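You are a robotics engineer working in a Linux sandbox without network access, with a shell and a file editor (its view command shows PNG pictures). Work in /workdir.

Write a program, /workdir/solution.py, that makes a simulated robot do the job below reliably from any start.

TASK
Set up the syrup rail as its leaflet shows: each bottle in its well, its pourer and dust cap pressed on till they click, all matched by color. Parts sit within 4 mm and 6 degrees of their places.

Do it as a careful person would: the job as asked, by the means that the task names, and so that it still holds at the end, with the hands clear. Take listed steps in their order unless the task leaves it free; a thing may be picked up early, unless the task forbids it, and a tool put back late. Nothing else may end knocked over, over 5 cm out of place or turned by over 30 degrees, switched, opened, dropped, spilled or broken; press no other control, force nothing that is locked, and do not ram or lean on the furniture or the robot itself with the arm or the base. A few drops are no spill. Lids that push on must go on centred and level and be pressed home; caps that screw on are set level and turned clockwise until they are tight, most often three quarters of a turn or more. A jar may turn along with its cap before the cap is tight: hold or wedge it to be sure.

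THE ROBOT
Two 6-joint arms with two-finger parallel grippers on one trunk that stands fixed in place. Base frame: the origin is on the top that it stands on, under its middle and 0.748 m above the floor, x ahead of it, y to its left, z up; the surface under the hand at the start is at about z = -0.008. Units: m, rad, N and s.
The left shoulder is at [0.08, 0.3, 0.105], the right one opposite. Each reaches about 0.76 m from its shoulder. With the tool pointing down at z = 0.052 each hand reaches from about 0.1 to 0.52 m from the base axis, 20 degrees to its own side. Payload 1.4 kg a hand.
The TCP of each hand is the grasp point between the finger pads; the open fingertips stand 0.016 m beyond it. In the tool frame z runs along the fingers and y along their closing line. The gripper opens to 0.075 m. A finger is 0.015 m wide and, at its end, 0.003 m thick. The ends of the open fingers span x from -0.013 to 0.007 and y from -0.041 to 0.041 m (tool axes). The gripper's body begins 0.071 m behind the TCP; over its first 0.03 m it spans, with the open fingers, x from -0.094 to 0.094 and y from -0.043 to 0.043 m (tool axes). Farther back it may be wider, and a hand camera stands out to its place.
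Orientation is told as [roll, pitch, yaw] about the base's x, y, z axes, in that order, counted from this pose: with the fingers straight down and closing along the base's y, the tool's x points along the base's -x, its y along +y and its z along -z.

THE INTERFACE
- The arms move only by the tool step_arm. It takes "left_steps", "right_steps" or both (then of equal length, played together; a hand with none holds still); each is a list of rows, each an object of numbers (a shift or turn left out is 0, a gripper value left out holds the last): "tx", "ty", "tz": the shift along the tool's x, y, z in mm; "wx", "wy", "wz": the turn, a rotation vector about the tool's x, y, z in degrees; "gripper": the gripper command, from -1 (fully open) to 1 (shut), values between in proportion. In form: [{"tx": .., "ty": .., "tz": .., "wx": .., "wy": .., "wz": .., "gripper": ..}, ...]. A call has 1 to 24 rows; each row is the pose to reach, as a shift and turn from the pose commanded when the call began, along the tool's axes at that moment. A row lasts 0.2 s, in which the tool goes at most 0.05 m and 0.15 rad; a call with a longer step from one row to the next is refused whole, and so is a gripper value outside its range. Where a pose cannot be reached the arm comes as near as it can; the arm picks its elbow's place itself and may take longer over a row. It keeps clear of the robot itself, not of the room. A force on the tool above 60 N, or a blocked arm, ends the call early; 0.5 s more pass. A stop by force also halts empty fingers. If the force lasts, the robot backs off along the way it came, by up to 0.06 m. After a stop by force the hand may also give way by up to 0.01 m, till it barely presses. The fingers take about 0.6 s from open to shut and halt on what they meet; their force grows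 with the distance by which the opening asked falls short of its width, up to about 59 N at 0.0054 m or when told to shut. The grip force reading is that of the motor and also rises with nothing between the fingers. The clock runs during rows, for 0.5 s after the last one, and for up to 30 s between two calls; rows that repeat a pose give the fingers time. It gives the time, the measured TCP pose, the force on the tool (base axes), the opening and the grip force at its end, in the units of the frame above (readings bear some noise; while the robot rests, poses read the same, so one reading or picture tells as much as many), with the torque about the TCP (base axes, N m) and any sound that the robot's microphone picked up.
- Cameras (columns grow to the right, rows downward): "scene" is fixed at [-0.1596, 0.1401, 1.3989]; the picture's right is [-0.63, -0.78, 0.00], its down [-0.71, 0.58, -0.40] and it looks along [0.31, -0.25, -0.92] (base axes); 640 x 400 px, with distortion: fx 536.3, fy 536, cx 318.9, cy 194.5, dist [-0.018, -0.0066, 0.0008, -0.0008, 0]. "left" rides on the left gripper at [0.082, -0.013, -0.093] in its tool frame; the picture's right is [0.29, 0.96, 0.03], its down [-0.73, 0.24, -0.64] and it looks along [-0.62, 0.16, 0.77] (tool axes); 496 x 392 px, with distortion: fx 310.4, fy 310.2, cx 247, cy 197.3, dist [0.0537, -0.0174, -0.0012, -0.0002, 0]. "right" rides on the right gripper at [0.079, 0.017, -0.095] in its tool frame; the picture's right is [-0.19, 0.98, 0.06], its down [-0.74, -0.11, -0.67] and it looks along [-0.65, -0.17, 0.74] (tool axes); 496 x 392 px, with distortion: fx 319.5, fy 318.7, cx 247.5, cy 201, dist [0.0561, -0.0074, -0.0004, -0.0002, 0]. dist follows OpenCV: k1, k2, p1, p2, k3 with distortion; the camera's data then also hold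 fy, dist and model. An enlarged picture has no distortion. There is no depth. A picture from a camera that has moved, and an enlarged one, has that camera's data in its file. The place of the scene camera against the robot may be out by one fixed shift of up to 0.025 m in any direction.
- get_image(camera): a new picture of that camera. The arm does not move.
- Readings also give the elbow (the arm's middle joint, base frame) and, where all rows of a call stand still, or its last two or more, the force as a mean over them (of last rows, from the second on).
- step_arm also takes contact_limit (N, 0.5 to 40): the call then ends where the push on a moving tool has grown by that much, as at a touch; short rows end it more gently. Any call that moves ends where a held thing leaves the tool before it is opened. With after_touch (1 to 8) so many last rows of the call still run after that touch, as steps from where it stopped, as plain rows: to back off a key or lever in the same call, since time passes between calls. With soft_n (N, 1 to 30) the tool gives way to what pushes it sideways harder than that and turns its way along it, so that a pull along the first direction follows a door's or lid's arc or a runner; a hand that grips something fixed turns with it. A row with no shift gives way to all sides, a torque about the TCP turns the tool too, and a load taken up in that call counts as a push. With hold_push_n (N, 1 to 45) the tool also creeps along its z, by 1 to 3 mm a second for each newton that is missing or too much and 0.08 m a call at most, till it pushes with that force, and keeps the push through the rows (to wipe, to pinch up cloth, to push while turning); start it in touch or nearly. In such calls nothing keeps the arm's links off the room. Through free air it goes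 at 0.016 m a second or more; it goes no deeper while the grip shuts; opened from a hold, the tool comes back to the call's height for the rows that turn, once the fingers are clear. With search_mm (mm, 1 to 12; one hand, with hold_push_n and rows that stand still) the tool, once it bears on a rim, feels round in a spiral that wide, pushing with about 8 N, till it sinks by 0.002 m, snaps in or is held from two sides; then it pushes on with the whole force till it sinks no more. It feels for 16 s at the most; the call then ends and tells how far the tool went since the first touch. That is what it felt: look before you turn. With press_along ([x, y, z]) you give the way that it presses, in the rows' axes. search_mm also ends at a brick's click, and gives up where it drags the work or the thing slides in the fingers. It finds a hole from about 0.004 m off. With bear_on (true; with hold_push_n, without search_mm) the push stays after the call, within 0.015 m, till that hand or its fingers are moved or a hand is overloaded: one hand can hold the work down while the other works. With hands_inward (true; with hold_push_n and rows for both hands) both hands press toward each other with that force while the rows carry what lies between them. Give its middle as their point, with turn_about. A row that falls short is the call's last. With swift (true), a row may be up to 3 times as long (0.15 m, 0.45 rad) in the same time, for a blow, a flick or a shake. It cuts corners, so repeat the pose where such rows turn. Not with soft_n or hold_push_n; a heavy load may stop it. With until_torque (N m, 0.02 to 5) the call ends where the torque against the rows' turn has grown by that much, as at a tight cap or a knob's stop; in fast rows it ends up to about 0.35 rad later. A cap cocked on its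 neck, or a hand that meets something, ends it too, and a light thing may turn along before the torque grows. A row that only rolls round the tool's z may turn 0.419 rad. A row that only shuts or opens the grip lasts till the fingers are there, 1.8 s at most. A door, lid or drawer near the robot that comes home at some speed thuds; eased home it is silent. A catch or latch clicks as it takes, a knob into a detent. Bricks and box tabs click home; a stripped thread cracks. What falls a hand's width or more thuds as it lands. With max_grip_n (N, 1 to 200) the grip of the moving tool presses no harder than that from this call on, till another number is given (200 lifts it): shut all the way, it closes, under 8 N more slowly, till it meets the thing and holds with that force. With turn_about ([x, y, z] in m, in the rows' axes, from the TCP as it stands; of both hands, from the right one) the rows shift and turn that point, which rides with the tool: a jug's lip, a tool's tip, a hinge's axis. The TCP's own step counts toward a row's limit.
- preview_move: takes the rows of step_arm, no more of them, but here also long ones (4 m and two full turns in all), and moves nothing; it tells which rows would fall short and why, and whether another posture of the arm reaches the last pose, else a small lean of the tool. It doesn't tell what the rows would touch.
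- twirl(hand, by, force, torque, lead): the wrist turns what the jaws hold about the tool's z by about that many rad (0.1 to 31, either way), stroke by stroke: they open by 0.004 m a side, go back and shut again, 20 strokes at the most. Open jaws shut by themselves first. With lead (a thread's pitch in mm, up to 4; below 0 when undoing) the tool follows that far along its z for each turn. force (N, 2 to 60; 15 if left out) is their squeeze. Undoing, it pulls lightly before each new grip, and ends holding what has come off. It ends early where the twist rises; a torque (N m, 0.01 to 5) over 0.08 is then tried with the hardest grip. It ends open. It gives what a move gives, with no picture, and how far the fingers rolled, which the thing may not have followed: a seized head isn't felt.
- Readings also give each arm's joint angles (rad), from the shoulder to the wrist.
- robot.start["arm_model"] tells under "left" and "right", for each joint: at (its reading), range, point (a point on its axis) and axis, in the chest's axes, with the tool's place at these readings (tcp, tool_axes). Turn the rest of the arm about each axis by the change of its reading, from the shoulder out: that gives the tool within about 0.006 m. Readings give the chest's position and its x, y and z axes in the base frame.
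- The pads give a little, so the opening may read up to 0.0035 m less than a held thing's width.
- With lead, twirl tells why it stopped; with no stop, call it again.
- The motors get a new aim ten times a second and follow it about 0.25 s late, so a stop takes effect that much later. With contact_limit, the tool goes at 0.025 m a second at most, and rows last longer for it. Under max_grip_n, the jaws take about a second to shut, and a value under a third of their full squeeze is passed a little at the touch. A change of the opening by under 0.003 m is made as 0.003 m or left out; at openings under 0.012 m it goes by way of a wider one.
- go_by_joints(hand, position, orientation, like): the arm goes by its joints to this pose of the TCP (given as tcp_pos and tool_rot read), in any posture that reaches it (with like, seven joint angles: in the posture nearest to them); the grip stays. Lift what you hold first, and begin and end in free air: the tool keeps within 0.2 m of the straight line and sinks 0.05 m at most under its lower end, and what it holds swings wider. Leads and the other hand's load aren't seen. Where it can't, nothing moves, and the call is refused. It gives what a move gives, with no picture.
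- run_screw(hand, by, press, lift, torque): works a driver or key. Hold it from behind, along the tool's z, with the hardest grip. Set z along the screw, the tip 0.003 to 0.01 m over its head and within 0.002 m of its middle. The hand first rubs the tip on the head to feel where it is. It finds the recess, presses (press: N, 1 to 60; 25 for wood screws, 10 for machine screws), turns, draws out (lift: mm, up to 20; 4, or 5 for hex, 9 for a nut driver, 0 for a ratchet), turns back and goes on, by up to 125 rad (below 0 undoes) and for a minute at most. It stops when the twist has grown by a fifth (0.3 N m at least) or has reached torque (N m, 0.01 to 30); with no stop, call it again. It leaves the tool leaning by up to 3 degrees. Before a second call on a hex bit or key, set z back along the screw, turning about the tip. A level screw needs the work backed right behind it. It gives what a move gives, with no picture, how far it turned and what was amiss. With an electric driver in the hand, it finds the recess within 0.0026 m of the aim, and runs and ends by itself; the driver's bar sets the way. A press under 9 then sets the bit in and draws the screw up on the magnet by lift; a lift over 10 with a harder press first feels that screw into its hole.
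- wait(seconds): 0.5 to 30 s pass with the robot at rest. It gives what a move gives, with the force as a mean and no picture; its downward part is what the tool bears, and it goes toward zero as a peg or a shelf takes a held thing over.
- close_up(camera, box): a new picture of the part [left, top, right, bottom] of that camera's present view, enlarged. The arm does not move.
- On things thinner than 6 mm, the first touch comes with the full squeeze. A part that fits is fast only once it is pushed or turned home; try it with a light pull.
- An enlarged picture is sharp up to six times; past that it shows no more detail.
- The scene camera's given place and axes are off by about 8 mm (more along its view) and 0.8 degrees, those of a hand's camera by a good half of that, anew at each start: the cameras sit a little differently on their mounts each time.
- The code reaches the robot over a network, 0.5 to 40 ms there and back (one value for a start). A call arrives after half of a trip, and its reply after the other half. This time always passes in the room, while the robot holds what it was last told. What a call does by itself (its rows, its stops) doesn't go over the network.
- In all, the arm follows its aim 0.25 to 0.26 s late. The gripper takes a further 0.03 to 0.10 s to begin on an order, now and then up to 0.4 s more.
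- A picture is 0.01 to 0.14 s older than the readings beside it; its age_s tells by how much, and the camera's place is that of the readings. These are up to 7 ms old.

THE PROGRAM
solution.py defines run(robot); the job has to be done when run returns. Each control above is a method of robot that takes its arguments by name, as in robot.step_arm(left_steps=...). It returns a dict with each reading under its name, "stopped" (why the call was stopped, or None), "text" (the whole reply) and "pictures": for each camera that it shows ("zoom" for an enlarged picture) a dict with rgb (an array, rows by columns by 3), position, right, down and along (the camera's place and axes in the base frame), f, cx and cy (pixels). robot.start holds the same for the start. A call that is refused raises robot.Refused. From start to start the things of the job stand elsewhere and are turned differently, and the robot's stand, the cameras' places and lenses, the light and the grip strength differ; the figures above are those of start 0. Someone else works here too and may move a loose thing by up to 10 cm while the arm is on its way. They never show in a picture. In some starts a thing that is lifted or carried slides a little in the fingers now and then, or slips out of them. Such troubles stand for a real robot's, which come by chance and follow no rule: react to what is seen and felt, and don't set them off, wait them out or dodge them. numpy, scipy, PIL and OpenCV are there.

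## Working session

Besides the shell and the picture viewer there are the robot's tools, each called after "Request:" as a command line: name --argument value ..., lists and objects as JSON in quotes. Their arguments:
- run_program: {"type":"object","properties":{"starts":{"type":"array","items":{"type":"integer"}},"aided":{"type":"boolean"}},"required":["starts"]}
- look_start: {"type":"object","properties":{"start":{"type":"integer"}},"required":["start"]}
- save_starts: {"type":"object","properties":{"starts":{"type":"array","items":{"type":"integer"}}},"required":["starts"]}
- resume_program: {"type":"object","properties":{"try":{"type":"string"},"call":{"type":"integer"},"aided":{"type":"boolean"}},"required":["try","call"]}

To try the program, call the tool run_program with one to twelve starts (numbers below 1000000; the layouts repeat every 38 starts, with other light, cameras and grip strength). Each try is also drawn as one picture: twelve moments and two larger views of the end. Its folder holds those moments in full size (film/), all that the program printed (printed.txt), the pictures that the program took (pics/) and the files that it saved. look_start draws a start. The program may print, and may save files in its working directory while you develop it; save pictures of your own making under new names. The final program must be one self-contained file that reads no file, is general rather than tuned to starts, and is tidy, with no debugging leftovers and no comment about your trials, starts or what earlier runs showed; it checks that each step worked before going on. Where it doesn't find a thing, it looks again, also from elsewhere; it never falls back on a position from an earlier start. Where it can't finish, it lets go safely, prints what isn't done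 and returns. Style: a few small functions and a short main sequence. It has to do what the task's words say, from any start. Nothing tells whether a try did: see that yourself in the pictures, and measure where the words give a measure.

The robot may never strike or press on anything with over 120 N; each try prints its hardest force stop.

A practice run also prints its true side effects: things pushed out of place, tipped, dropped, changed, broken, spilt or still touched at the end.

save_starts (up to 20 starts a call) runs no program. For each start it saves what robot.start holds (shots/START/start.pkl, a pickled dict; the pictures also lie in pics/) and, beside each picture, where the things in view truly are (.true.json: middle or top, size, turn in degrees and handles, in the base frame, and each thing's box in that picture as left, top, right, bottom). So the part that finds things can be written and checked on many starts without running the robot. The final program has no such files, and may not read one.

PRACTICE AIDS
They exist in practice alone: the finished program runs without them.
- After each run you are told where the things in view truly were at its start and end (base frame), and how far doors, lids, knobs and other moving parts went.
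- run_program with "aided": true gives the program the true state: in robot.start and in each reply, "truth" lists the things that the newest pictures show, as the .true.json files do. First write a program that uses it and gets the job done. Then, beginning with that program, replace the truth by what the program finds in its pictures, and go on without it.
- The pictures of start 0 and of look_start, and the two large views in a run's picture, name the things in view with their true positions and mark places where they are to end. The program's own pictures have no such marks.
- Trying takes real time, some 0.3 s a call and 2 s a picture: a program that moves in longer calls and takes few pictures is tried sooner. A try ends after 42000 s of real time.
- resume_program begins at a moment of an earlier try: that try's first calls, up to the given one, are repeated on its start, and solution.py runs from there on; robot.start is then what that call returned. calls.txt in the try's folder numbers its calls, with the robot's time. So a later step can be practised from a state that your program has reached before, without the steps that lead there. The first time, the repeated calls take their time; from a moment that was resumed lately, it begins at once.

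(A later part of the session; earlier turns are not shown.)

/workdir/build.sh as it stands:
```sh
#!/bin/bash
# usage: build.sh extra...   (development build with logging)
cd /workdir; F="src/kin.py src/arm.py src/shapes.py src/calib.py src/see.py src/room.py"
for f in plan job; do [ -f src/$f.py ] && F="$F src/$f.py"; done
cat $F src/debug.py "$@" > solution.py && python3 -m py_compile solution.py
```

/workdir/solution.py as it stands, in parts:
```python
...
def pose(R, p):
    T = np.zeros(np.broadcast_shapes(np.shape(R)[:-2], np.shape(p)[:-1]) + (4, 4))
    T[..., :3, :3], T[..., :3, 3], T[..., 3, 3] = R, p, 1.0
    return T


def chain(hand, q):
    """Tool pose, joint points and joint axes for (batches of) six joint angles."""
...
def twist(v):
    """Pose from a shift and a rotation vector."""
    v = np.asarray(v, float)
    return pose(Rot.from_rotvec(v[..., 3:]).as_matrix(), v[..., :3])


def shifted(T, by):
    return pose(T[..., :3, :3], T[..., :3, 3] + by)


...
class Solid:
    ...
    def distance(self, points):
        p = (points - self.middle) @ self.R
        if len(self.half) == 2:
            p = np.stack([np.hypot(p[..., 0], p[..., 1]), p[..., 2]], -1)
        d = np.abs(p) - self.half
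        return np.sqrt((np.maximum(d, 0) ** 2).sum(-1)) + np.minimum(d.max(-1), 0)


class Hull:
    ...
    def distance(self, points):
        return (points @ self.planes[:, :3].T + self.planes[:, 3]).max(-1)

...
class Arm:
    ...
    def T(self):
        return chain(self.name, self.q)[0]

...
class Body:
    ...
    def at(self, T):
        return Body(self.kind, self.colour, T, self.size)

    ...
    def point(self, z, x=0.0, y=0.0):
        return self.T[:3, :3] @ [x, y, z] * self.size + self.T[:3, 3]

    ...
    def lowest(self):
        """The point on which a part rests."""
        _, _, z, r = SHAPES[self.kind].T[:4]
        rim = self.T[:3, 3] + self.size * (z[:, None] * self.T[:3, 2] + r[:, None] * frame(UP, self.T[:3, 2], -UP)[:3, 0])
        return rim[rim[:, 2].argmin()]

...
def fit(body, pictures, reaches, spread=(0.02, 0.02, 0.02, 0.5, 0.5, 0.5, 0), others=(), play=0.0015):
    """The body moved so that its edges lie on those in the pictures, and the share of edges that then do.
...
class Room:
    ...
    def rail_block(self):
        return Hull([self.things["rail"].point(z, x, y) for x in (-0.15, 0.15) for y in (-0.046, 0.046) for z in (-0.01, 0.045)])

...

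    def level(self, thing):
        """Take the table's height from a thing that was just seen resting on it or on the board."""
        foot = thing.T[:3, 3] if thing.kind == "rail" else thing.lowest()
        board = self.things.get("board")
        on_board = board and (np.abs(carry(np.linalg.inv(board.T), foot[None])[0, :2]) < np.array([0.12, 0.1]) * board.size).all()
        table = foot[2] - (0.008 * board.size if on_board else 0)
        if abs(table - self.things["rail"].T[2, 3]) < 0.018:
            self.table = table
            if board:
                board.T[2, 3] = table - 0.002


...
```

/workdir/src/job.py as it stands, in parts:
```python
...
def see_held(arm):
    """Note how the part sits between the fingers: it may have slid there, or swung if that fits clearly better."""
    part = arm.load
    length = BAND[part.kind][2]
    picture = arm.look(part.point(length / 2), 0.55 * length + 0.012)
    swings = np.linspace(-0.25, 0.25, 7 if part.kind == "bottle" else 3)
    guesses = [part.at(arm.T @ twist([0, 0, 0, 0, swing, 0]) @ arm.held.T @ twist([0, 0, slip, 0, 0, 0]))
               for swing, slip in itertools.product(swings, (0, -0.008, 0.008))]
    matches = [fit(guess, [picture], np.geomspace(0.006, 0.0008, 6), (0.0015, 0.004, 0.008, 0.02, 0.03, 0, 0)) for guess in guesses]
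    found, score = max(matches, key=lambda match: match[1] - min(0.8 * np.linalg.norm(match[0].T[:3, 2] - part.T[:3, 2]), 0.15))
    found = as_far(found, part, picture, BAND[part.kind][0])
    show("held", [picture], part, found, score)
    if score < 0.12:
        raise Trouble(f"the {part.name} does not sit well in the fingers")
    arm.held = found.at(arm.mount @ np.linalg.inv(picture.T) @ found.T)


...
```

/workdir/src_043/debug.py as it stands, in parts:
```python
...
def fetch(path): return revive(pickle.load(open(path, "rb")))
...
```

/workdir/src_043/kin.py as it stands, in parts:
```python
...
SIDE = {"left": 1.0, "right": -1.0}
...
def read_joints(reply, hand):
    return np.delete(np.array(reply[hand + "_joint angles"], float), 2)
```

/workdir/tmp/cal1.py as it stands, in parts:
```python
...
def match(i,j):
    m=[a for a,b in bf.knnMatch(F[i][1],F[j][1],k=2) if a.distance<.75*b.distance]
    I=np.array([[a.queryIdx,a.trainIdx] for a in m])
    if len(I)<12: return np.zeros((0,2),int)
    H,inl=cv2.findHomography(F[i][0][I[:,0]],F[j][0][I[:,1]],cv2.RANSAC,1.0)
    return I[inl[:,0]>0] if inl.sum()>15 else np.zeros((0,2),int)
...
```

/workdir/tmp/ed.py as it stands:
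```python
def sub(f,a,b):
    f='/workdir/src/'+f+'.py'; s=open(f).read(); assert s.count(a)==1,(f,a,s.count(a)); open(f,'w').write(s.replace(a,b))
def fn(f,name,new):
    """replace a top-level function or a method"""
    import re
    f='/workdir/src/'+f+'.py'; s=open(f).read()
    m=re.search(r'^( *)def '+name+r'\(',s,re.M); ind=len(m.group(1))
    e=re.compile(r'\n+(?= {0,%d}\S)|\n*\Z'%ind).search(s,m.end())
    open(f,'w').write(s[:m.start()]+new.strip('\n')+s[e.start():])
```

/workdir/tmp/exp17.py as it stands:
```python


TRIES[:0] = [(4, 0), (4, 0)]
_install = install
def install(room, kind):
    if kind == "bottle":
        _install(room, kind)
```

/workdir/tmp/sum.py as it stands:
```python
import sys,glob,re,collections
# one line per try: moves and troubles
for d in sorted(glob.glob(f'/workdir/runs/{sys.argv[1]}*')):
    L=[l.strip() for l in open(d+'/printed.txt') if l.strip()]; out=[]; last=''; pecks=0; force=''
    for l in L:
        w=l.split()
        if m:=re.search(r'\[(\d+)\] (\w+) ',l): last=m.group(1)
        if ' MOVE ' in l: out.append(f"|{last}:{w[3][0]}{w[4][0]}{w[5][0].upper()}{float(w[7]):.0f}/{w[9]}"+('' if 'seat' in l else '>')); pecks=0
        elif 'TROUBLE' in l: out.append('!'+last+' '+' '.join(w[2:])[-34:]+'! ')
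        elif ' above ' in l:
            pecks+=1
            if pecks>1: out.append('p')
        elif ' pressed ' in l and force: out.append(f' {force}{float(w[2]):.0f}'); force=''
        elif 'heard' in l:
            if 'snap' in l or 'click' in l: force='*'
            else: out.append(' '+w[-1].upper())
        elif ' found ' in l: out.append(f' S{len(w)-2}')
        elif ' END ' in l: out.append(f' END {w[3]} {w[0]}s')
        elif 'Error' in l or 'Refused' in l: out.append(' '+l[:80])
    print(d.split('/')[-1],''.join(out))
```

```bash
cd /workdir && python tmp/sum.py 049; grep -h " above\| down \| swayed\| tilt\| swung\| lowered\|raised\| held " runs/049_start2303/printed.txt | cut -c1-150 | head -42; for d in runs/049_*; do grep -h " tilt \| swung " $d/printed.txt | grep -v MOVE | awk '{printf "%s %.1f; ", substr($(NF-1),1,2), $NF}'; echo; done; grep -h -B1 "  tilt " runs/049_*/printed.txt | grep " held " | grep -o "score [0-9.]*" | awk '{printf "%.2f ", $2}'
```

```text
049_start2292  S12|206:gbL0/50|267:rbR0/50pp|352:ybR2/-55|413:bbL4/70!418 anded pose is now the measured one!  S9|509:bbL3/65 END 4 729s
049_start2300  S12|203:gbR0/55|269:rbL0/55|331:ybR4/-100>|370:ybR2/-45|436:bbL0/55 END 4 662s
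049_start2303  S12|187:gbL3/105>|230:gbR1/75|289:rbL3/-55|358:ybL1/20|417:bbL1/20 END 4 620s
049_start2304  S12|187:gbL0/30|248:rbR0/30pp|334:ybR0/30|397:bbR1/65pp END 4 586s
  258 [187] MOVE green bottle left cost 2.6 tilt 105 (0.076, 0.017) lying -> [0.119 0.094 0.011]
  284 [205] held green bottle 0.24 moved [-0.8  0.9 -1.1] 1.9° err [ 11.2 -12.   -8.4]
  300 set down -0.001 5.355
  320 [230] MOVE green bottle right cost 1.4 tilt 75 (0.076, 0.017) lying -> seat
  337 [241] held green bottle 0.44 moved [ 0.1  0.4 -0. ] 0.2° err [ 1.2 -3.6  0.4]
  352 [253] held green bottle 0.41 moved [ 0.2 -0.2  0.2] 0.3° err [ 6.1 -9.5 -4.9]
  354 [255] held green bottle 0.44 moved [ 0.3 -0.2 -0.1] 0.1° err [ 5.7 -8.4 -4. ]
  356   above [-1.929 -4.139 -9.558] true(fwd,left,up) [ 1.2  1.  26.9] tilt 2
  358   down [ -3.233  -3.24  -28.383] true(fwd,left,up) [1.2 1.  7.9] tilt 2
  358 [260] held green bottle 0.40 moved [ 0.5 -0.5  0.4] 0.1° err [ 5.4 -9.2 -4. ]
  358   tilt 2.682
  365   lowered [-3.431 -2.502  0.155] true(fwd,left,up) [1.2 1.  0.9] tilt 2
  365 [265] held green bottle 0.33 moved [ 0.3 -0.2  0.1] 0.1° err [ 4.9 -8.5 -4.2]
  365   tilt 2.439
  365   after true(fwd,left,up) [1.2 1.  0.9] tilt 2
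  390 [289] MOVE red bottle left cost 3.0 tilt -55 (0.06, 0.014) lying -> seat
  409   raised Barred the left arm fell short
  413 [306] held red bottle 0.18 moved [-0.1  0.1 -0.3] 0.3° err [12.5 -2.1 -0.9]
  435 [320] held red bottle 0.27 moved [0.3 0.2 0.1] 0.3° err [ 4.2 -8.9 -5.1]
  437 [322] held red bottle 0.25 moved [0.2 0.3 0.1] 0.1° err [ 5.5 -8.5 -4.5]
  441   above [-0.022 -0.226  5.183] true(fwd,left,up) [ 1.8  1.2 43.9] tilt 0
  444   down [-0.924 -0.324 -4.307] true(fwd,left,up) [ 2.1  2.2 33.9] tilt 1
  448   swayed [ -2.7    -2.193 -10.92 ] true(fwd,left,up) [-0.8  0.1 27.9] tilt 1
  448 [331] held red bottle 0.27 moved [0.5 0.4 0.2] 1.7° err [ 4.6 -8.7 -5.1]
  448   tilt 1.998
  455   lowered [-2.707 -1.778 -2.575] true(fwd,left,up) [-0.8  0.1  0.9] tilt 1
  455 [336] held red bottle 0.23 moved [0.  0.4 0.1] 0.1° err [ 4.5 -8.2 -5.1]
  455   tilt 2.13
  455   after true(fwd,left,up) [-0.8  0.1  0.9] tilt 1
  482 [358] MOVE yellow bottle left cost 0.7 tilt 20 (0.084, 0.01) up -> seat
  500 [369] held yellow bottle 0.42 moved [ 0.4 -0.5 -0.1] 0.7° err [10.5 -5.3 -3. ]
  518 [383] held yellow bottle 0.34 moved [-0.3 -0.   0. ] 0.2° err [ 3.6 -8.8 -4.4]
  520 [385] held yellow bottle 0.36 moved [ 0.   0.3 -0.1] 0.1° err [ 3.5 -8.5 -4.1]
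  525   above [-0.67   0.513  4.536] true(fwd,left,up) [ 2.2 -2.2 41.9] tilt 1
  527   down [ -0.494  -0.162 -18.702] true(fwd,left,up) [ 2.5 -1.3 18.9] tilt 1
  527 [392] held yellow bottle 0.40 moved [-0.3 -0.1  0.2] 0.3° err [ 1.8 -9.  -4.9]
  527   tilt 0.057
  535   lowered [-1.944  0.688 -1.063] true(fwd,left,up) [ 0.9 -2.8  0.9] tilt 1
  535 [397] held yellow bottle 0.27 moved [-0.3 -0.1  0.1] 0.3° err [ 2.2 -8.9 -4.5]
  535   tilt 0.529
  535   after true(fwd,left,up) [ 0.9 -2.8  0.9] tilt 1
  554 [417] MOVE blue bottle left cost 0.6 tilt 20 (0.084, 0.01) up -> seat
ti 2.0; ti 1.0; ti 0.8; ti 1.0; ti 0.6; ti 1.0; ti 1.0; ti 1.0; ti 1.0; sw 0.1; ti 0.0; ti 1.0; ti 0.0; sw 0.1; ti 1.0; ti 1.0; ti 0.6; ti 1.0; ti 1.1; ti 1.0; ti 6.0; ti 5.0; ti 1.8; ti 4.0; ti 6.7; ti 4.0; ti 1.0; ti 2.0; ti 1.4; ti 1.0; ti 0.9; ti 1.0; 
ti 1.0; ti 0.0; ti 0.8; ti 0.0; ti 0.9; ti 0.0; ti 1.0; ti 1.0; ti 0.6; ti 1.0; ti 0.3; ti 1.0; ti 1.0; ti 2.0; ti 3.1; ti 2.0; ti 2.0; ti 2.0; ti 1.0; ti 1.0; ti 0.5; ti 1.0; ti 0.1; ti 1.0; 
ti 2.0; ti 2.0; ti 2.7; ti 2.0; ti 2.4; ti 2.0; ti 0.0; ti 1.0; ti 1.0; ti 2.0; ti 1.0; ti 2.1; ti 1.0; ti 1.0; ti 1.0; ti 0.1; ti 1.0; ti 0.5; ti 1.0; ti 1.0; ti 1.0; ti 0.4; ti 1.0; ti 0.3; ti 1.0; 
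ti 0.0; ti 1.0; ti 0.2; ti 1.0; ti 0.4; ti 1.0; ti 1.0; ti 2.0; ti 2.0; sw 0.1; ti 1.0; ti 2.0; ti 2.0; sw 0.1; ti 1.0; ti 1.0; ti 0.2; ti 1.0; ti 0.2; ti 1.0; ti 1.0; ti 1.0; ti 0.1; ti 1.0; ti 0.2; ti 1.0; ti 1.0; ti 2.0; ti 1.0; sw 0.1; ti 1.0; ti 4.0; ti 4.0; sw 0.1; ti 1.0; ti 1.0; ti 0.1; ti 1.0; ti 0.3; ti 1.0; 
```

```bash
cd /workdir && python - <<'E'
import glob,re,numpy as np
for f in sorted(glob.glob('runs/049_*/printed.txt')):
    out=''
    for l in open(f):
        if ' MOVE ' in l: out+=' | '+l.split()[9]+':'
        elif m:=re.search(r'held \w+ bottle ([\d.]+)',l): out+=' '+m.group(1)
        elif ' above ' in l: out+=' v'
    print(out)
z=[]
for f in glob.glob('runs/03[2-47]_*/printed.txt')+glob.glob('runs/049_*/printed.txt'):
    for l in open(f):
        if '  above' in l:
            v=re.findall(r'\[([^\]]*)\]',l.split('true')[0])[-1].split(); z.append(float(v[2]))
z=np.array(z); print(len(z),np.sort(z)[:8],np.sort(z)[-8:])
S=[]
for f in glob.glob('runs/03[2-47]_*/printed.txt'):
    S+=[float(m) for m in re.findall(r'held \w+ bottle ([\d.]+)',open(f).read())]
print(len(S),np.sort(S)[:30])
E
grep -n " held \|raised\|heard\|MOVE\| above\| lowered" runs/049_start2292/printed.txt | sed -n '20,45p' | cut -c1-170
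```

```text
 | 50: 0.49 0.51 0.49 v 0.51 0.50 | 50: 0.43 0.49 0.47 v 0.47 v 0.46 v 0.37 0.35 | -55: 0.19 0.28 0.28 v 0.25 0.30 | 70: | 65: 0.46 0.42 0.46 v 0.43 0.43
 | 55: 0.48 0.47 0.48 v 0.49 0.48 | 55: 0.51 0.51 0.49 v 0.45 0.43 | -100: 0.50 | -45: 0.31 0.32 0.36 v 0.44 0.36 | 55: 0.56 0.57 0.53 v 0.51 0.45
 | 105: 0.24 | 75: 0.44 0.41 0.44 v 0.40 0.33 | -55: 0.18 0.27 0.25 v 0.27 0.23 | 20: 0.42 0.34 0.36 v 0.40 0.27 | 20: 0.41 0.37 0.38 v 0.39 0.30
 | 30: 0.43 0.54 0.56 v 0.43 0.40 | 30: 0.46 0.51 0.53 v 0.54 v 0.53 v 0.41 0.37 | 30: 0.45 0.51 0.54 v 0.42 0.39 | 65: 0.47 0.53 0.51 v 0.52 v 0.53 v 0.45 0.44
376 [-9.558 -1.327 -1.27  -1.087 -0.968 -0.403 -0.257  0.377] [ 7.73   7.933  8.025  8.313  8.536  9.436 10.407 11.065]
355 [0.06 0.07 0.2  0.22 0.23 0.26 0.26 0.26 0.27 0.27 0.28 0.28 0.29 0.31
 0.31 0.31 0.32 0.32 0.32 0.33 0.33 0.33 0.33 0.33 0.33 0.33 0.33 0.33
 0.34 0.34]
56:  433 [332] held red bottle 0.35 moved [ 0.1 -0.2 -0. ] 0.2° err [-5.3  2.7  0.6]
60:  452 [352] MOVE yellow bottle right cost 1.9 tilt -55 (0.084, 0.01) lying -> seat
66:  477 [368] held yellow bottle 0.19 moved [-0.7 -0.9 -1.3] 1.7° err [-4.6  1.1 -0.8]
68:  496 [382] held yellow bottle 0.28 moved [ 0.6  0.6 -0.3] 5.1° err [-3.3  3.8 -0.7]
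69:  498 [384] held yellow bottle 0.28 moved [-0.3  0.5  0.2] 0.2° err [-3.1  4.  -1.2]
70:  500   above [0.033 0.109 4.621] true(fwd,left,up) [ 0.2 -0.7 41.4] tilt 6
72:  502 [389] held yellow bottle 0.25 moved [ 0.3 -0.3 -0.4] 0.1° err [-2.5  2.8 -1.5]
75:  509   lowered [-0.342  2.307 -1.998] true(fwd,left,up) [ 4.1 -1.2  1.4] tilt 4
76:  509 [394] held yellow bottle 0.30 moved [0.  2.7 1.2] 4.7° err [-3.7  5.3 -1.3]
80:  528 [413] MOVE blue bottle left cost 3.6 tilt 70 (0.125, 0.008) lying -> seat
84:  541    TEXT stopped in row 13 (left hand): the held thing left the tool; the commanded pose is now the measured one
85:  544 STOP stopped in row 13 (left hand): the held thing left the tool; the commanded pose is now the measured one [-0.267  0.847  0.965  1.288  1.189  1.168] [-0.265 
86:  545   raised Trouble the left arm was stopped in row 13 (left hand): the held thing left the tool; the commanded pose is now the measured one
87:  547 TROUBLE the left arm was stopped in row 13 (left hand): the held thing left the tool; the commanded pose is now the measured one
91:  668 [509] MOVE blue bottle left cost 3.3 tilt 65 (0.125, 0.008) lying -> seat
95:  684 [520] held blue bottle 0.46 moved [ 0.1 -0.  -0. ] 0.5° err [-7.1  1.  -3.9]
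97:  701 [533] held blue bottle 0.42 moved [-0.6 -0.6  0.7] 4.1° err [-3.4  4.   1.7]
98:  704 [535] held blue bottle 0.46 moved [ 0.3 -0.2 -0.6] 0.7° err [-4.6  2.7  1. ]
102:  709   above [-0.867  0.795  1.413] true(fwd,left,up) [ 2.8 -2.4 34.4] tilt 1
104:  712 [542] held blue bottle 0.43 moved [ 0.2 -0.1 -0.7] 0.5° err [-4.3  2.2  2. ]
107:  718   lowered [0.35  0.153 1.129] true(fwd,left,up) [2.2 0.6 0.4] tilt 1
108:  718 [547] held blue bottle 0.43 moved [-0.1 -0.1 -0.6] 0.3° err [-5.1  2.3  1.4]
```

```bash
cd /workdir && sed -n 47,53p src/debug.py; ls runs/049_start2292 | grep held | tr '\n' ' '; cat > tmp/sw2.py <<'E'
import sys, glob
sys.path.insert(0,'.')
from solution import *
for f in sys.argv[1:]:
    x=fetch(f); pictures,before,found=x[:3] if not isinstance(x,dict) else (x['pictures'],x['before'],x['found'])
    p=pictures[0]; T=chain(p.hand,p.reading)[0]; y=p.T[:3,:3]@ (np.array([0.96,0.24,0.16]) if p.hand=='left' else np.array([0.98,-0.11,-0.17]))
    y=before.T[:3,0] if abs(before.T[:3,0]@y)>abs(before.T[:3,1]@y) else before.T[:3,1]
    c=before.point(0.08); out=[]
    for sw in np.linspace(-0.25,0.25,13):
        R=pose(Rot.from_rotvec(sw*y).as_matrix(),np.zeros(3)); M=shifted(R,c-R[:3,:3]@c)
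        m,s=max((fit(before.at(M@before.T@twist([0,0,sl,0,0,0])),[p],np.geomspace(0.006,0.0008,6),(0.0015,0.004,0.008,0.02,0.03,0,0)) for sl in (0,-.008,.008)),key=lambda a:a[1])
        out.append('%.0f:%.2f'%(np.degrees(np.cross(before.T[:3,2],m.T[:3,2])@y),s))
    print(f.split('/')[-1],'took %.1f |'%np.degrees(np.cross(before.T[:3,2],found.T[:3,2])@y),' '.join(out))
E
python tmp/sw2.py runs/049_start2292/*{368,382,384,389,394,533}*.pkl runs/049_start2303/*{306,320,336}*.pkl
```

```text
def middle_of(b): return b.point(BAND[b.kind][2] / 2 if b.kind in BAND else 0.0225)
def show(tag, pictures, before, found, score):
    if "spy" not in DEBUG: return
    n = DEBUG["spy"].n; t = TRUTH.get(found.name)
    log(f"[{n}]", tag, found.name, "%.2f" % score, "moved", ((middle_of(found) - middle_of(before)) * 1000).round(1), "%.1f°" % np.degrees(np.arccos(min(1, before.T[:3, 2] @ found.T[:3, 2]))),
        *(("err", ((middle_of(found) - t["centre"]) * 1000).round(1)) if t else ()))
    keep(f"s{n:04d}_{tag}", dict(pictures=pictures, before=before, found=found, score=score, truth=dict(TRUTH)))
s0218_held.pkl s0232_held.pkl s0234_held.pkl s0241_held.pkl s0246_held.pkl s0282_held.pkl s0297_held.pkl s0299_held.pkl s0309_held.pkl s0320_held.pkl s0327_held.pkl s0332_held.pkl s0368_held.pkl s0382_held.pkl s0384_held.pkl s0389_held.pkl s0394_held.pkl s0520_held.pkl s0533_held.pkl s0535_held.pkl s0542_held.pkl s0547_held.pkl s0368_held.pkl took 1.7 | -13:0.08 -12:0.08 -8:0.08 -7:0.09 -2:0.09 -0:0.14 2:0.19 2:0.18 4:0.21 7:0.21 9:0.18 12:0.20 14:0.19
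s0382_held.pkl took 5.1 | -14:0.10 -11:0.13 -10:0.09 -6:0.11 -2:0.21 -2:0.21 -1:0.18 1:0.42 5:0.27 7:0.25 9:0.27 11:0.24 14:0.29
s0384_held.pkl took -0.1 | -14:0.08 -7:0.17 -7:0.21 -7:0.22 -7:0.23 -2:0.22 -0:0.28 3:0.27 5:0.29 7:0.25 9:0.28 12:0.16 14:0.15
s0389_held.pkl took 0.1 | -13:0.06 -11:0.11 -6:0.19 -6:0.21 -6:0.21 -3:0.41 0:0.25 2:0.24 5:0.29 7:0.25 9:0.30 11:0.17 14:0.17
s0394_held.pkl took 4.7 | -13:0.06 -9:0.12 -7:0.21 -6:0.22 -6:0.22 -3:0.24 -0:0.23 2:0.28 5:0.29 7:0.28 9:0.27 11:0.15 14:0.16
s0533_held.pkl took -4.1 | -13:0.13 -11:0.15 -8:0.21 -5:0.31 -4:0.43 -3:0.44 -2:0.31 2:0.13 4:0.12 7:0.13 10:0.12 12:0.10 14:0.10
s0306_held.pkl took -0.0 | -14:0.08 -12:0.08 -9:0.10 -7:0.09 -4:0.11 -0:0.17 -0:0.18 3:0.18 4:0.19 7:0.14 9:0.17 11:0.14 14:0.12
s0320_held.pkl took 0.3 | -14:0.10 -11:0.10 -9:0.12 -7:0.14 -0:0.19 -0:0.25 0:0.26 0:0.28 5:0.27 7:0.19 9:0.23 12:0.20 14:0.17
s0336_held.pkl took 0.1 | -14:0.09 -12:0.08 -9:0.10 -7:0.13 -3:0.14 -0:0.21 0:0.23 0:0.24 4:0.28 7:0.25 9:0.20 11:0.23 14:0.20
```

```bash
cd /workdir && python - <<'E'
import sys; sys.path.insert(0,'tmp')
from ed import *
sub('job','min(0.8 * np.linalg.norm(match[0].T[:3, 2] - part.T[:3, 2]), 0.15)','min(1.7 * np.linalg.norm(match[0].T[:3, 2] - part.T[:3, 2]), 0.15)')
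E
sed -i 's/^TRIES\[:0\] = .*/TRIES[:0] = [(-6, 0), (-6, 0), (-7, 0), (-7, 0), (7, 0)]/' tmp/exp17.py; ./build.sh tmp/exp17.py
```

```text
(no output)
```

Request:
run_program --starts '[2303]' --aided true

```text
start 2303: the program ran to its end; ended at 1486 s after 1129 calls; force stops 0; side effects: none; picture: runs/050_start2303/film.png
truly, at the start (base frame, m): syrup rail middle [0.353, 0.103, 0.02], turned -82.0 degrees; mint bottle middle [0.514, 0.405, 0.019], turned -86.0 degrees; grenadine bottle middle [0.101, 0.45, 0.019], turned 95.0 degrees; honey bottle middle [0.214, 0.373, 0.077], turned -96.0 degrees; curacao bottle middle [0.326, 0.489, 0.077], turned -109.0 degrees; green pourer middle [0.479, -0.207, 0.019], turned -95.0 degrees; green dust cap middle [0.352, -0.151, 0.012], turned -136.0 degrees; red pourer middle [0.478, -0.062, 0.019], turned 111.0 degrees; red dust cap middle [0.387, -0.28, 0.012], turned 167.0 degrees; yellow pourer middle [0.511, -0.272, 0.019], turned -139.0 degrees; yellow dust cap middle [0.307, -0.106, 0.012], turned 145.0 degrees; blue pourer middle [0.448, -0.164, 0.041], turned 14.0 degrees; blue dust cap middle [0.315, -0.247, 0.012], turned -107.0 degrees; pourer board middle [0.401, -0.206, 0.011], turned -78.0 degrees; syrup bottle board middle [0.313, 0.386, 0.004], turned -87.0 degrees; syrup rail leaflet middle [0.611, 0.134, 0.119], turned -82.0 degrees
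truly, at the end (base frame, m): syrup rail middle [0.353, 0.103, 0.02], turned -82.0 degrees; mint bottle middle [0.338, 0.215, 0.081], turned -91.0 degrees; grenadine bottle middle [0.348, 0.141, 0.081], turned -65.0 degrees; honey bottle middle [0.359, 0.066, 0.081], turned -116.0 degrees; curacao bottle middle [0.367, -0.011, 0.081], turned -59.0 degrees; green pourer middle [0.479, -0.207, 0.019], turned -95.0 degrees; green dust cap middle [0.352, -0.151, 0.012], turned -136.0 degrees; red pourer middle [0.478, -0.062, 0.019], turned 111.0 degrees; red dust cap middle [0.387, -0.28, 0.012], turned 167.0 degrees; yellow pourer middle [0.511, -0.272, 0.019], turned -139.0 degrees; yellow dust cap middle [0.307, -0.106, 0.012], turned 145.0 degrees; blue pourer middle [0.448, -0.164, 0.041], turned 14.0 degrees; blue dust cap middle [0.315, -0.247, 0.012], turned -107.0 degrees; folded green t-shirt middle [0.236, -0.578, 0.024]; folded green t-shirt middle [0.236, -0.57, 0.005]; syrup bottle board middle [0.313, 0.385, 0.004], turned -87.0 degrees
```

```bash
cd /workdir && sed '/^TRIES/d' tmp/exp17.py > tmp/exp18.py; ./build.sh tmp/exp18.py; python tmp/sum.py 050; python - <<'E'
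import re
out=''
for l in open('runs/050_start2303/printed.txt'):
    w=l.split()
    if ' MOVE ' in l: out+='\n'+w[3]+':'
    elif w[1:2] in (['above'],['down'],['swayed'],['lowered']): out+=f' {w[1][0]}{w[-1]}'
    elif w[1:2] in (['swung'],['tilt']): out+=f' {w[1].upper()}{float(w[-1]):.0f}'
print(out)
E
```

```text
050_start2303  S12|188:gbL2/105>|227:gbR1/75|294:rbL3/-55ppppppp!422 the left arm cannot reach! |452:ybL1/25pppp!545 the yellow bottle does not go in! |576:bbL0/55pppppppp!714 the blue bottle does not go in! |744:rbL2/75p!792 the red bottle is held askew! |821:ybL0/55pppppp|966:bbL4/65ppppp|1079:rbR4/70 END 4 1486s

green:
green: a1 d1 TILT0 l2 TILT1
red: a3 d3 s3 SWUNG1 a6 d4 s4 SWUNG1 a7 d6 s6 SWUNG10 a1 d1 s1 SWUNG15 a1 d3 s3 SWUNG0 a1 d1 s1 SWUNG4 a0 d1 s0 SWUNG8 a1 d1 s1 SWUNG11
yellow: a1 d2 s2 SWUNG1 a2 d4 s4 SWUNG7 a1 d5 s5 SWUNG13 a1 d6 s6 SWUNG9 a1 d2 s2 SWUNG14
blue: a0 d1 s1 SWUNG3 a1 d1 s1 SWUNG7 a1 d2 s2 SWUNG11 a1 d2 s1 SWUNG15 a1 d3 s3 SWUNG6 a1 d2 s1 SWUNG9 a1 d3 s2 SWUNG10 a1 d3 s2 SWUNG11 a1 d3 s3 SWUNG12
red: a1 d3 s3 SWUNG7 a1 d3 s3 SWUNG13
yellow: a0 d5 s5 SWUNG9 a1 d2 s2 SWUNG13 a0 d2 s2 SWUNG2 a0 d2 s2 SWUNG3 a1 d2 s2 SWUNG4 a1 d3 s3 SWUNG6 a1 d1 TILT1 l0 TILT1
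blue: a1 d1 s1 SWUNG1 a1 d1 s1 SWUNG3 a1 d1 s1 SWUNG5 a0 d1 s1 SWUNG6 a0 d3 s3 SWUNG7 a0 d1 TILT1 l1 TILT1
red: a1 d1 TILT1 l2 TILT1
```

Request:
resume_program --try "045_start2303" --call 407 --aided true

```text
start 2303: the program crashed; ended at 594 s after 0 calls; force stops 0; side effects: none; picture: runs/051_start2303/film.png
truly, at the start (base frame, m): syrup rail middle [0.353, 0.103, 0.02], turned -82.0 degrees; mint bottle middle [0.514, 0.405, 0.019], turned -86.0 degrees; grenadine bottle middle [0.101, 0.45, 0.019], turned 95.0 degrees; honey bottle middle [0.214, 0.373, 0.077], turned -96.0 degrees; curacao bottle middle [0.326, 0.489, 0.077], turned -109.0 degrees; green pourer middle [0.479, -0.207, 0.019], turned -95.0 degrees; green dust cap middle [0.352, -0.151, 0.012], turned -136.0 degrees; red pourer middle [0.478, -0.062, 0.019], turned 111.0 degrees; red dust cap middle [0.387, -0.28, 0.012], turned 167.0 degrees; yellow pourer middle [0.511, -0.272, 0.019], turned -139.0 degrees; yellow dust cap middle [0.307, -0.106, 0.012], turned 145.0 degrees; blue pourer middle [0.448, -0.164, 0.041], turned 14.0 degrees; blue dust cap middle [0.315, -0.247, 0.012], turned -107.0 degrees; pourer board middle [0.401, -0.206, 0.011], turned -78.0 degrees; syrup bottle board middle [0.313, 0.386, 0.004], turned -87.0 degrees; syrup rail leaflet middle [0.611, 0.134, 0.119], turned -82.0 degrees
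truly, at the end (base frame, m): syrup rail middle [0.353, 0.103, 0.02], turned -82.0 degrees; mint bottle middle [0.337, 0.216, 0.081], turned -138.0 degrees; grenadine bottle middle [0.101, 0.45, 0.019], turned 95.0 degrees; honey bottle middle [0.342, 0.062, 0.068], turned -88.0 degrees; curacao bottle middle [0.326, 0.489, 0.077], turned -109.0 degrees; green pourer middle [0.479, -0.207, 0.019], turned -95.0 degrees; green dust cap middle [0.352, -0.151, 0.012], turned -136.0 degrees; red pourer middle [0.478, -0.062, 0.019], turned 111.0 degrees; red dust cap middle [0.387, -0.28, 0.012], turned 167.0 degrees; yellow pourer middle [0.511, -0.272, 0.019], turned -139.0 degrees; yellow dust cap middle [0.307, -0.106, 0.012], turned 145.0 degrees; blue pourer middle [0.448, -0.164, 0.041], turned 14.0 degrees; blue dust cap middle [0.315, -0.247, 0.012], turned -107.0 degrees; syrup bottle board middle [0.313, 0.386, 0.004], turned -87.0 degrees; folded green t-shirt middle [0.236, -0.578, 0.024]; folded green t-shirt middle [0.236, -0.57, 0.005]
Traceback (most recent call last):
  File "solution.py", line 1995, in run
    room = DEBUG["room"] = Room(robot)
                           ~~~~^^^^^^^
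  File "solution.py", line 2052, in _spy_init
    def _spy_init(self, robot): DEBUG["spy"] = Spy(robot); _init(self, DEBUG["spy"])
                                                           ~~~~~^^^^^^^^^^^^^^^^^^^^
  File "solution.py", line 1141, in __init__
    self.arms = {name: Arm(robot, name, self) for name in SIDE}
                       ~~~^^^^^^^^^^^^^^^^^^^
  File "solution.py", line 264, in __init__
    self.lens = robot.start["pictures"][name]
                ~~~~~~~~~~~~~~~~~~~~~~~^^^^^^
KeyError: 'left'
```

```bash
cd /workdir && python tmp/sum.py 051; grep " found \|TROUBLE\|MOVE" runs/051_start2303/printed.txt | cut -c1-170 | head -30
```

```text
051_start2303  KeyError: 'left'
```

```bash
cd /workdir; cat >> tmp/exp18.py <<'E'


_run = run
def run(robot):
    pictures = {name: robot.get_image(camera=name)["pictures"][name] for name in SIDE}
    robot.start["pictures"] = pictures
    robot.start["arm_model"] = {name: {"at": np.insert(read_joints(robot.start, name), 2, 0).tolist()} for name in SIDE}
    _run(robot)
E
./build.sh tmp/exp18.py
```

```text
(no output)
```

Request:
resume_program --try "045_start2303" --call 407 --aided true

```text
start 2303: the program ran to its end; ended at 1328 s after 554 calls; force stops 0; side effects: none; picture: runs/052_start2303/film.png
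truly, at the start (base frame, m): syrup rail middle [0.353, 0.103, 0.02], turned -82.0 degrees; mint bottle middle [0.514, 0.405, 0.019], turned -86.0 degrees; grenadine bottle middle [0.101, 0.45, 0.019], turned 95.0 degrees; honey bottle middle [0.214, 0.373, 0.077], turned -96.0 degrees; curacao bottle middle [0.326, 0.489, 0.077], turned -109.0 degrees; green pourer middle [0.479, -0.207, 0.019], turned -95.0 degrees; green dust cap middle [0.352, -0.151, 0.012], turned -136.0 degrees; red pourer middle [0.478, -0.062, 0.019], turned 111.0 degrees; red dust cap middle [0.387, -0.28, 0.012], turned 167.0 degrees; yellow pourer middle [0.511, -0.272, 0.019], turned -139.0 degrees; yellow dust cap middle [0.307, -0.106, 0.012], turned 145.0 degrees; blue pourer middle [0.448, -0.164, 0.041], turned 14.0 degrees; blue dust cap middle [0.315, -0.247, 0.012], turned -107.0 degrees; pourer board middle [0.401, -0.206, 0.011], turned -78.0 degrees; syrup bottle board middle [0.313, 0.386, 0.004], turned -87.0 degrees; syrup rail leaflet middle [0.611, 0.134, 0.119], turned -82.0 degrees
truly, at the end (base frame, m): syrup rail middle [0.353, 0.103, 0.02], turned -82.0 degrees; mint bottle middle [0.337, 0.215, 0.081], turned -116.0 degrees; grenadine bottle middle [0.348, 0.142, 0.081], turned 105.0 degrees; honey bottle middle [0.359, 0.064, 0.081], turned -159.0 degrees; curacao bottle middle [0.367, -0.008, 0.081], turned 177.0 degrees; green pourer middle [0.479, -0.207, 0.019], turned -95.0 degrees; green dust cap middle [0.352, -0.151, 0.012], turned -136.0 degrees; red pourer middle [0.478, -0.062, 0.019], turned 111.0 degrees; red dust cap middle [0.387, -0.28, 0.012], turned 167.0 degrees; yellow pourer middle [0.511, -0.272, 0.019], turned -139.0 degrees; yellow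 dust cap middle [0.307, -0.106, 0.012], turned 145.0 degrees; blue pourer middle [0.448, -0.164, 0.041], turned 14.0 degrees; blue dust cap middle [0.315, -0.247, 0.012], turned -107.0 degrees; folded green t-shirt middle [0.236, -0.578, 0.024]; folded green t-shirt middle [0.236, -0.57, 0.005]; syrup bottle board middle [0.313, 0.386, 0.004], turned -87.0 degrees
```

```bash
cd /workdir && python tmp/sum.py 052; grep " found \|TROUBLE\|MOVE" runs/052_start2303/printed.txt | cut -c1-170 | head -30
```

```text
052_start2303  S12|191:gbR0/55|269:rbL2/-100>!277 the fingers missed the red bottle! |298:ybL2/100>|335:ybL1/65|392:bbL1/20|463:rbL3/-60>|503:rbL1/25 END 4 1328s
  824 found gb0.07 gc0.23 gp0.07 rb0.22 rc0.28 rp0.21 yb0.25 yp0.20 yc0.16 bb0.20 bc0.32 bp0.12
  852 [191] MOVE green bottle right cost 0.4 tilt 55 (0.076, 0.017) up -> seat
  953 [269] MOVE red bottle left cost 2.2 tilt -100 (0.076, 0.017) lying -> [ 0.098 -0.031  0.019]
  972 TROUBLE the fingers missed the red bottle
  986 [298] MOVE yellow bottle left cost 2.4 tilt 100 (0.076, 0.017) lying -> [ 0.119 -0.059  0.019]
 1034 [335] MOVE yellow bottle left cost 0.7 tilt 65 (0.076, 0.017) lying -> seat
 1101 [392] MOVE blue bottle left cost 0.6 tilt 20 (0.084, 0.01) up -> seat
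 1198 [463] MOVE red bottle left cost 2.9 tilt -60 (0.06, 0.014) lying -> [ 0.17   0.1   -0.007]
 1260 [503] MOVE red bottle left cost 0.6 tilt 25 (0.084, 0.01) up -> seat
```

```bash
cd /workdir && grep -n "\.level(" src/*.py; python - <<'E'
import sys; sys.path.insert(0,'tmp')
from ed import *
sub('room','''        foot = thing.T[:3, 3] if thing.kind == "rail" else thing.lowest()
        board = self.things.get("board")
''','''        foot, board = part.lowest(), self.things.get("board")
''')
sub('room','''    def level(self, thing):
        """Take the table's height from a thing that''','''    def level(self, part):
        """Take the table's height from a part that''')
sub('room','''        if abs(table - self.things["rail"].T[2, 3]) < 0.018:''','''        if abs(table - self.things["rail"].T[2, 3]) < 0.018 and self.rail_block().distance(foot) > -0.01:''')
E
python final.py && cp solution.py final_053.py && rm -rf src_053 && cp -r src src_053; diff final_043.py solution.py | grep '^>' | cut -c1-150 | head -24
```

```text
src/job.py:30:            room.level(found)
1974 lines; longest 142
>     def level(self, part):
>         """Take the table's height from a part that was just seen resting on it or on the board."""
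>         foot, board = part.lowest(), self.things.get("board")
>         if abs(table - self.things["rail"].T[2, 3]) < 0.018 and self.rail_block().distance(foot) > -0.01:
>     """The loose parts of one colour that the pictures show on the table or, failing that, on the rail."""
>     rail, block = room.things["rail"], room.rail_block()
>     pictures = [picture.without(block) for picture in pictures]
>         known = placed + [part for part in room.doubted if part.colour == colour and part.kind in kinds]
>         parts += find_parts(pictures, kinds, colour, room.table, rail.size, known + parts)
>         missing = [kind for kind in kinds if (kind, colour) not in room.entered and all(part.kind != kind for part in parts)]
>         if missing:
>             higher = find_parts(pictures, missing, colour, rail.point(0.03)[2], rail.size, known + parts)
>             parts += [part for part in higher if block.distance(part.span(0, BAND[part.kind][2])).min() < 0.035]
>     swings = np.linspace(-0.25, 0.25, 7 if part.kind == "bottle" else 3)
>                for swing, slip in itertools.product(swings, (0, -0.008, 0.008))]
>     found, score = max(matches, key=lambda match: match[1] - min(1.7 * np.linalg.norm(match[0].T[:3, 2] - part.T[:3, 2]), 0.15))
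> def tipped(arm):
>     """Whether a bottle has swung over in the fingers, which lets the hand sink just as if it went in."""
>     if arm.held.kind != "bottle":
>         return False
>     with contextlib.suppress(Trouble):
>         see_held(arm)
>         return arm.load.T[2, 2] < np.cos(0.12)
>     return True
```

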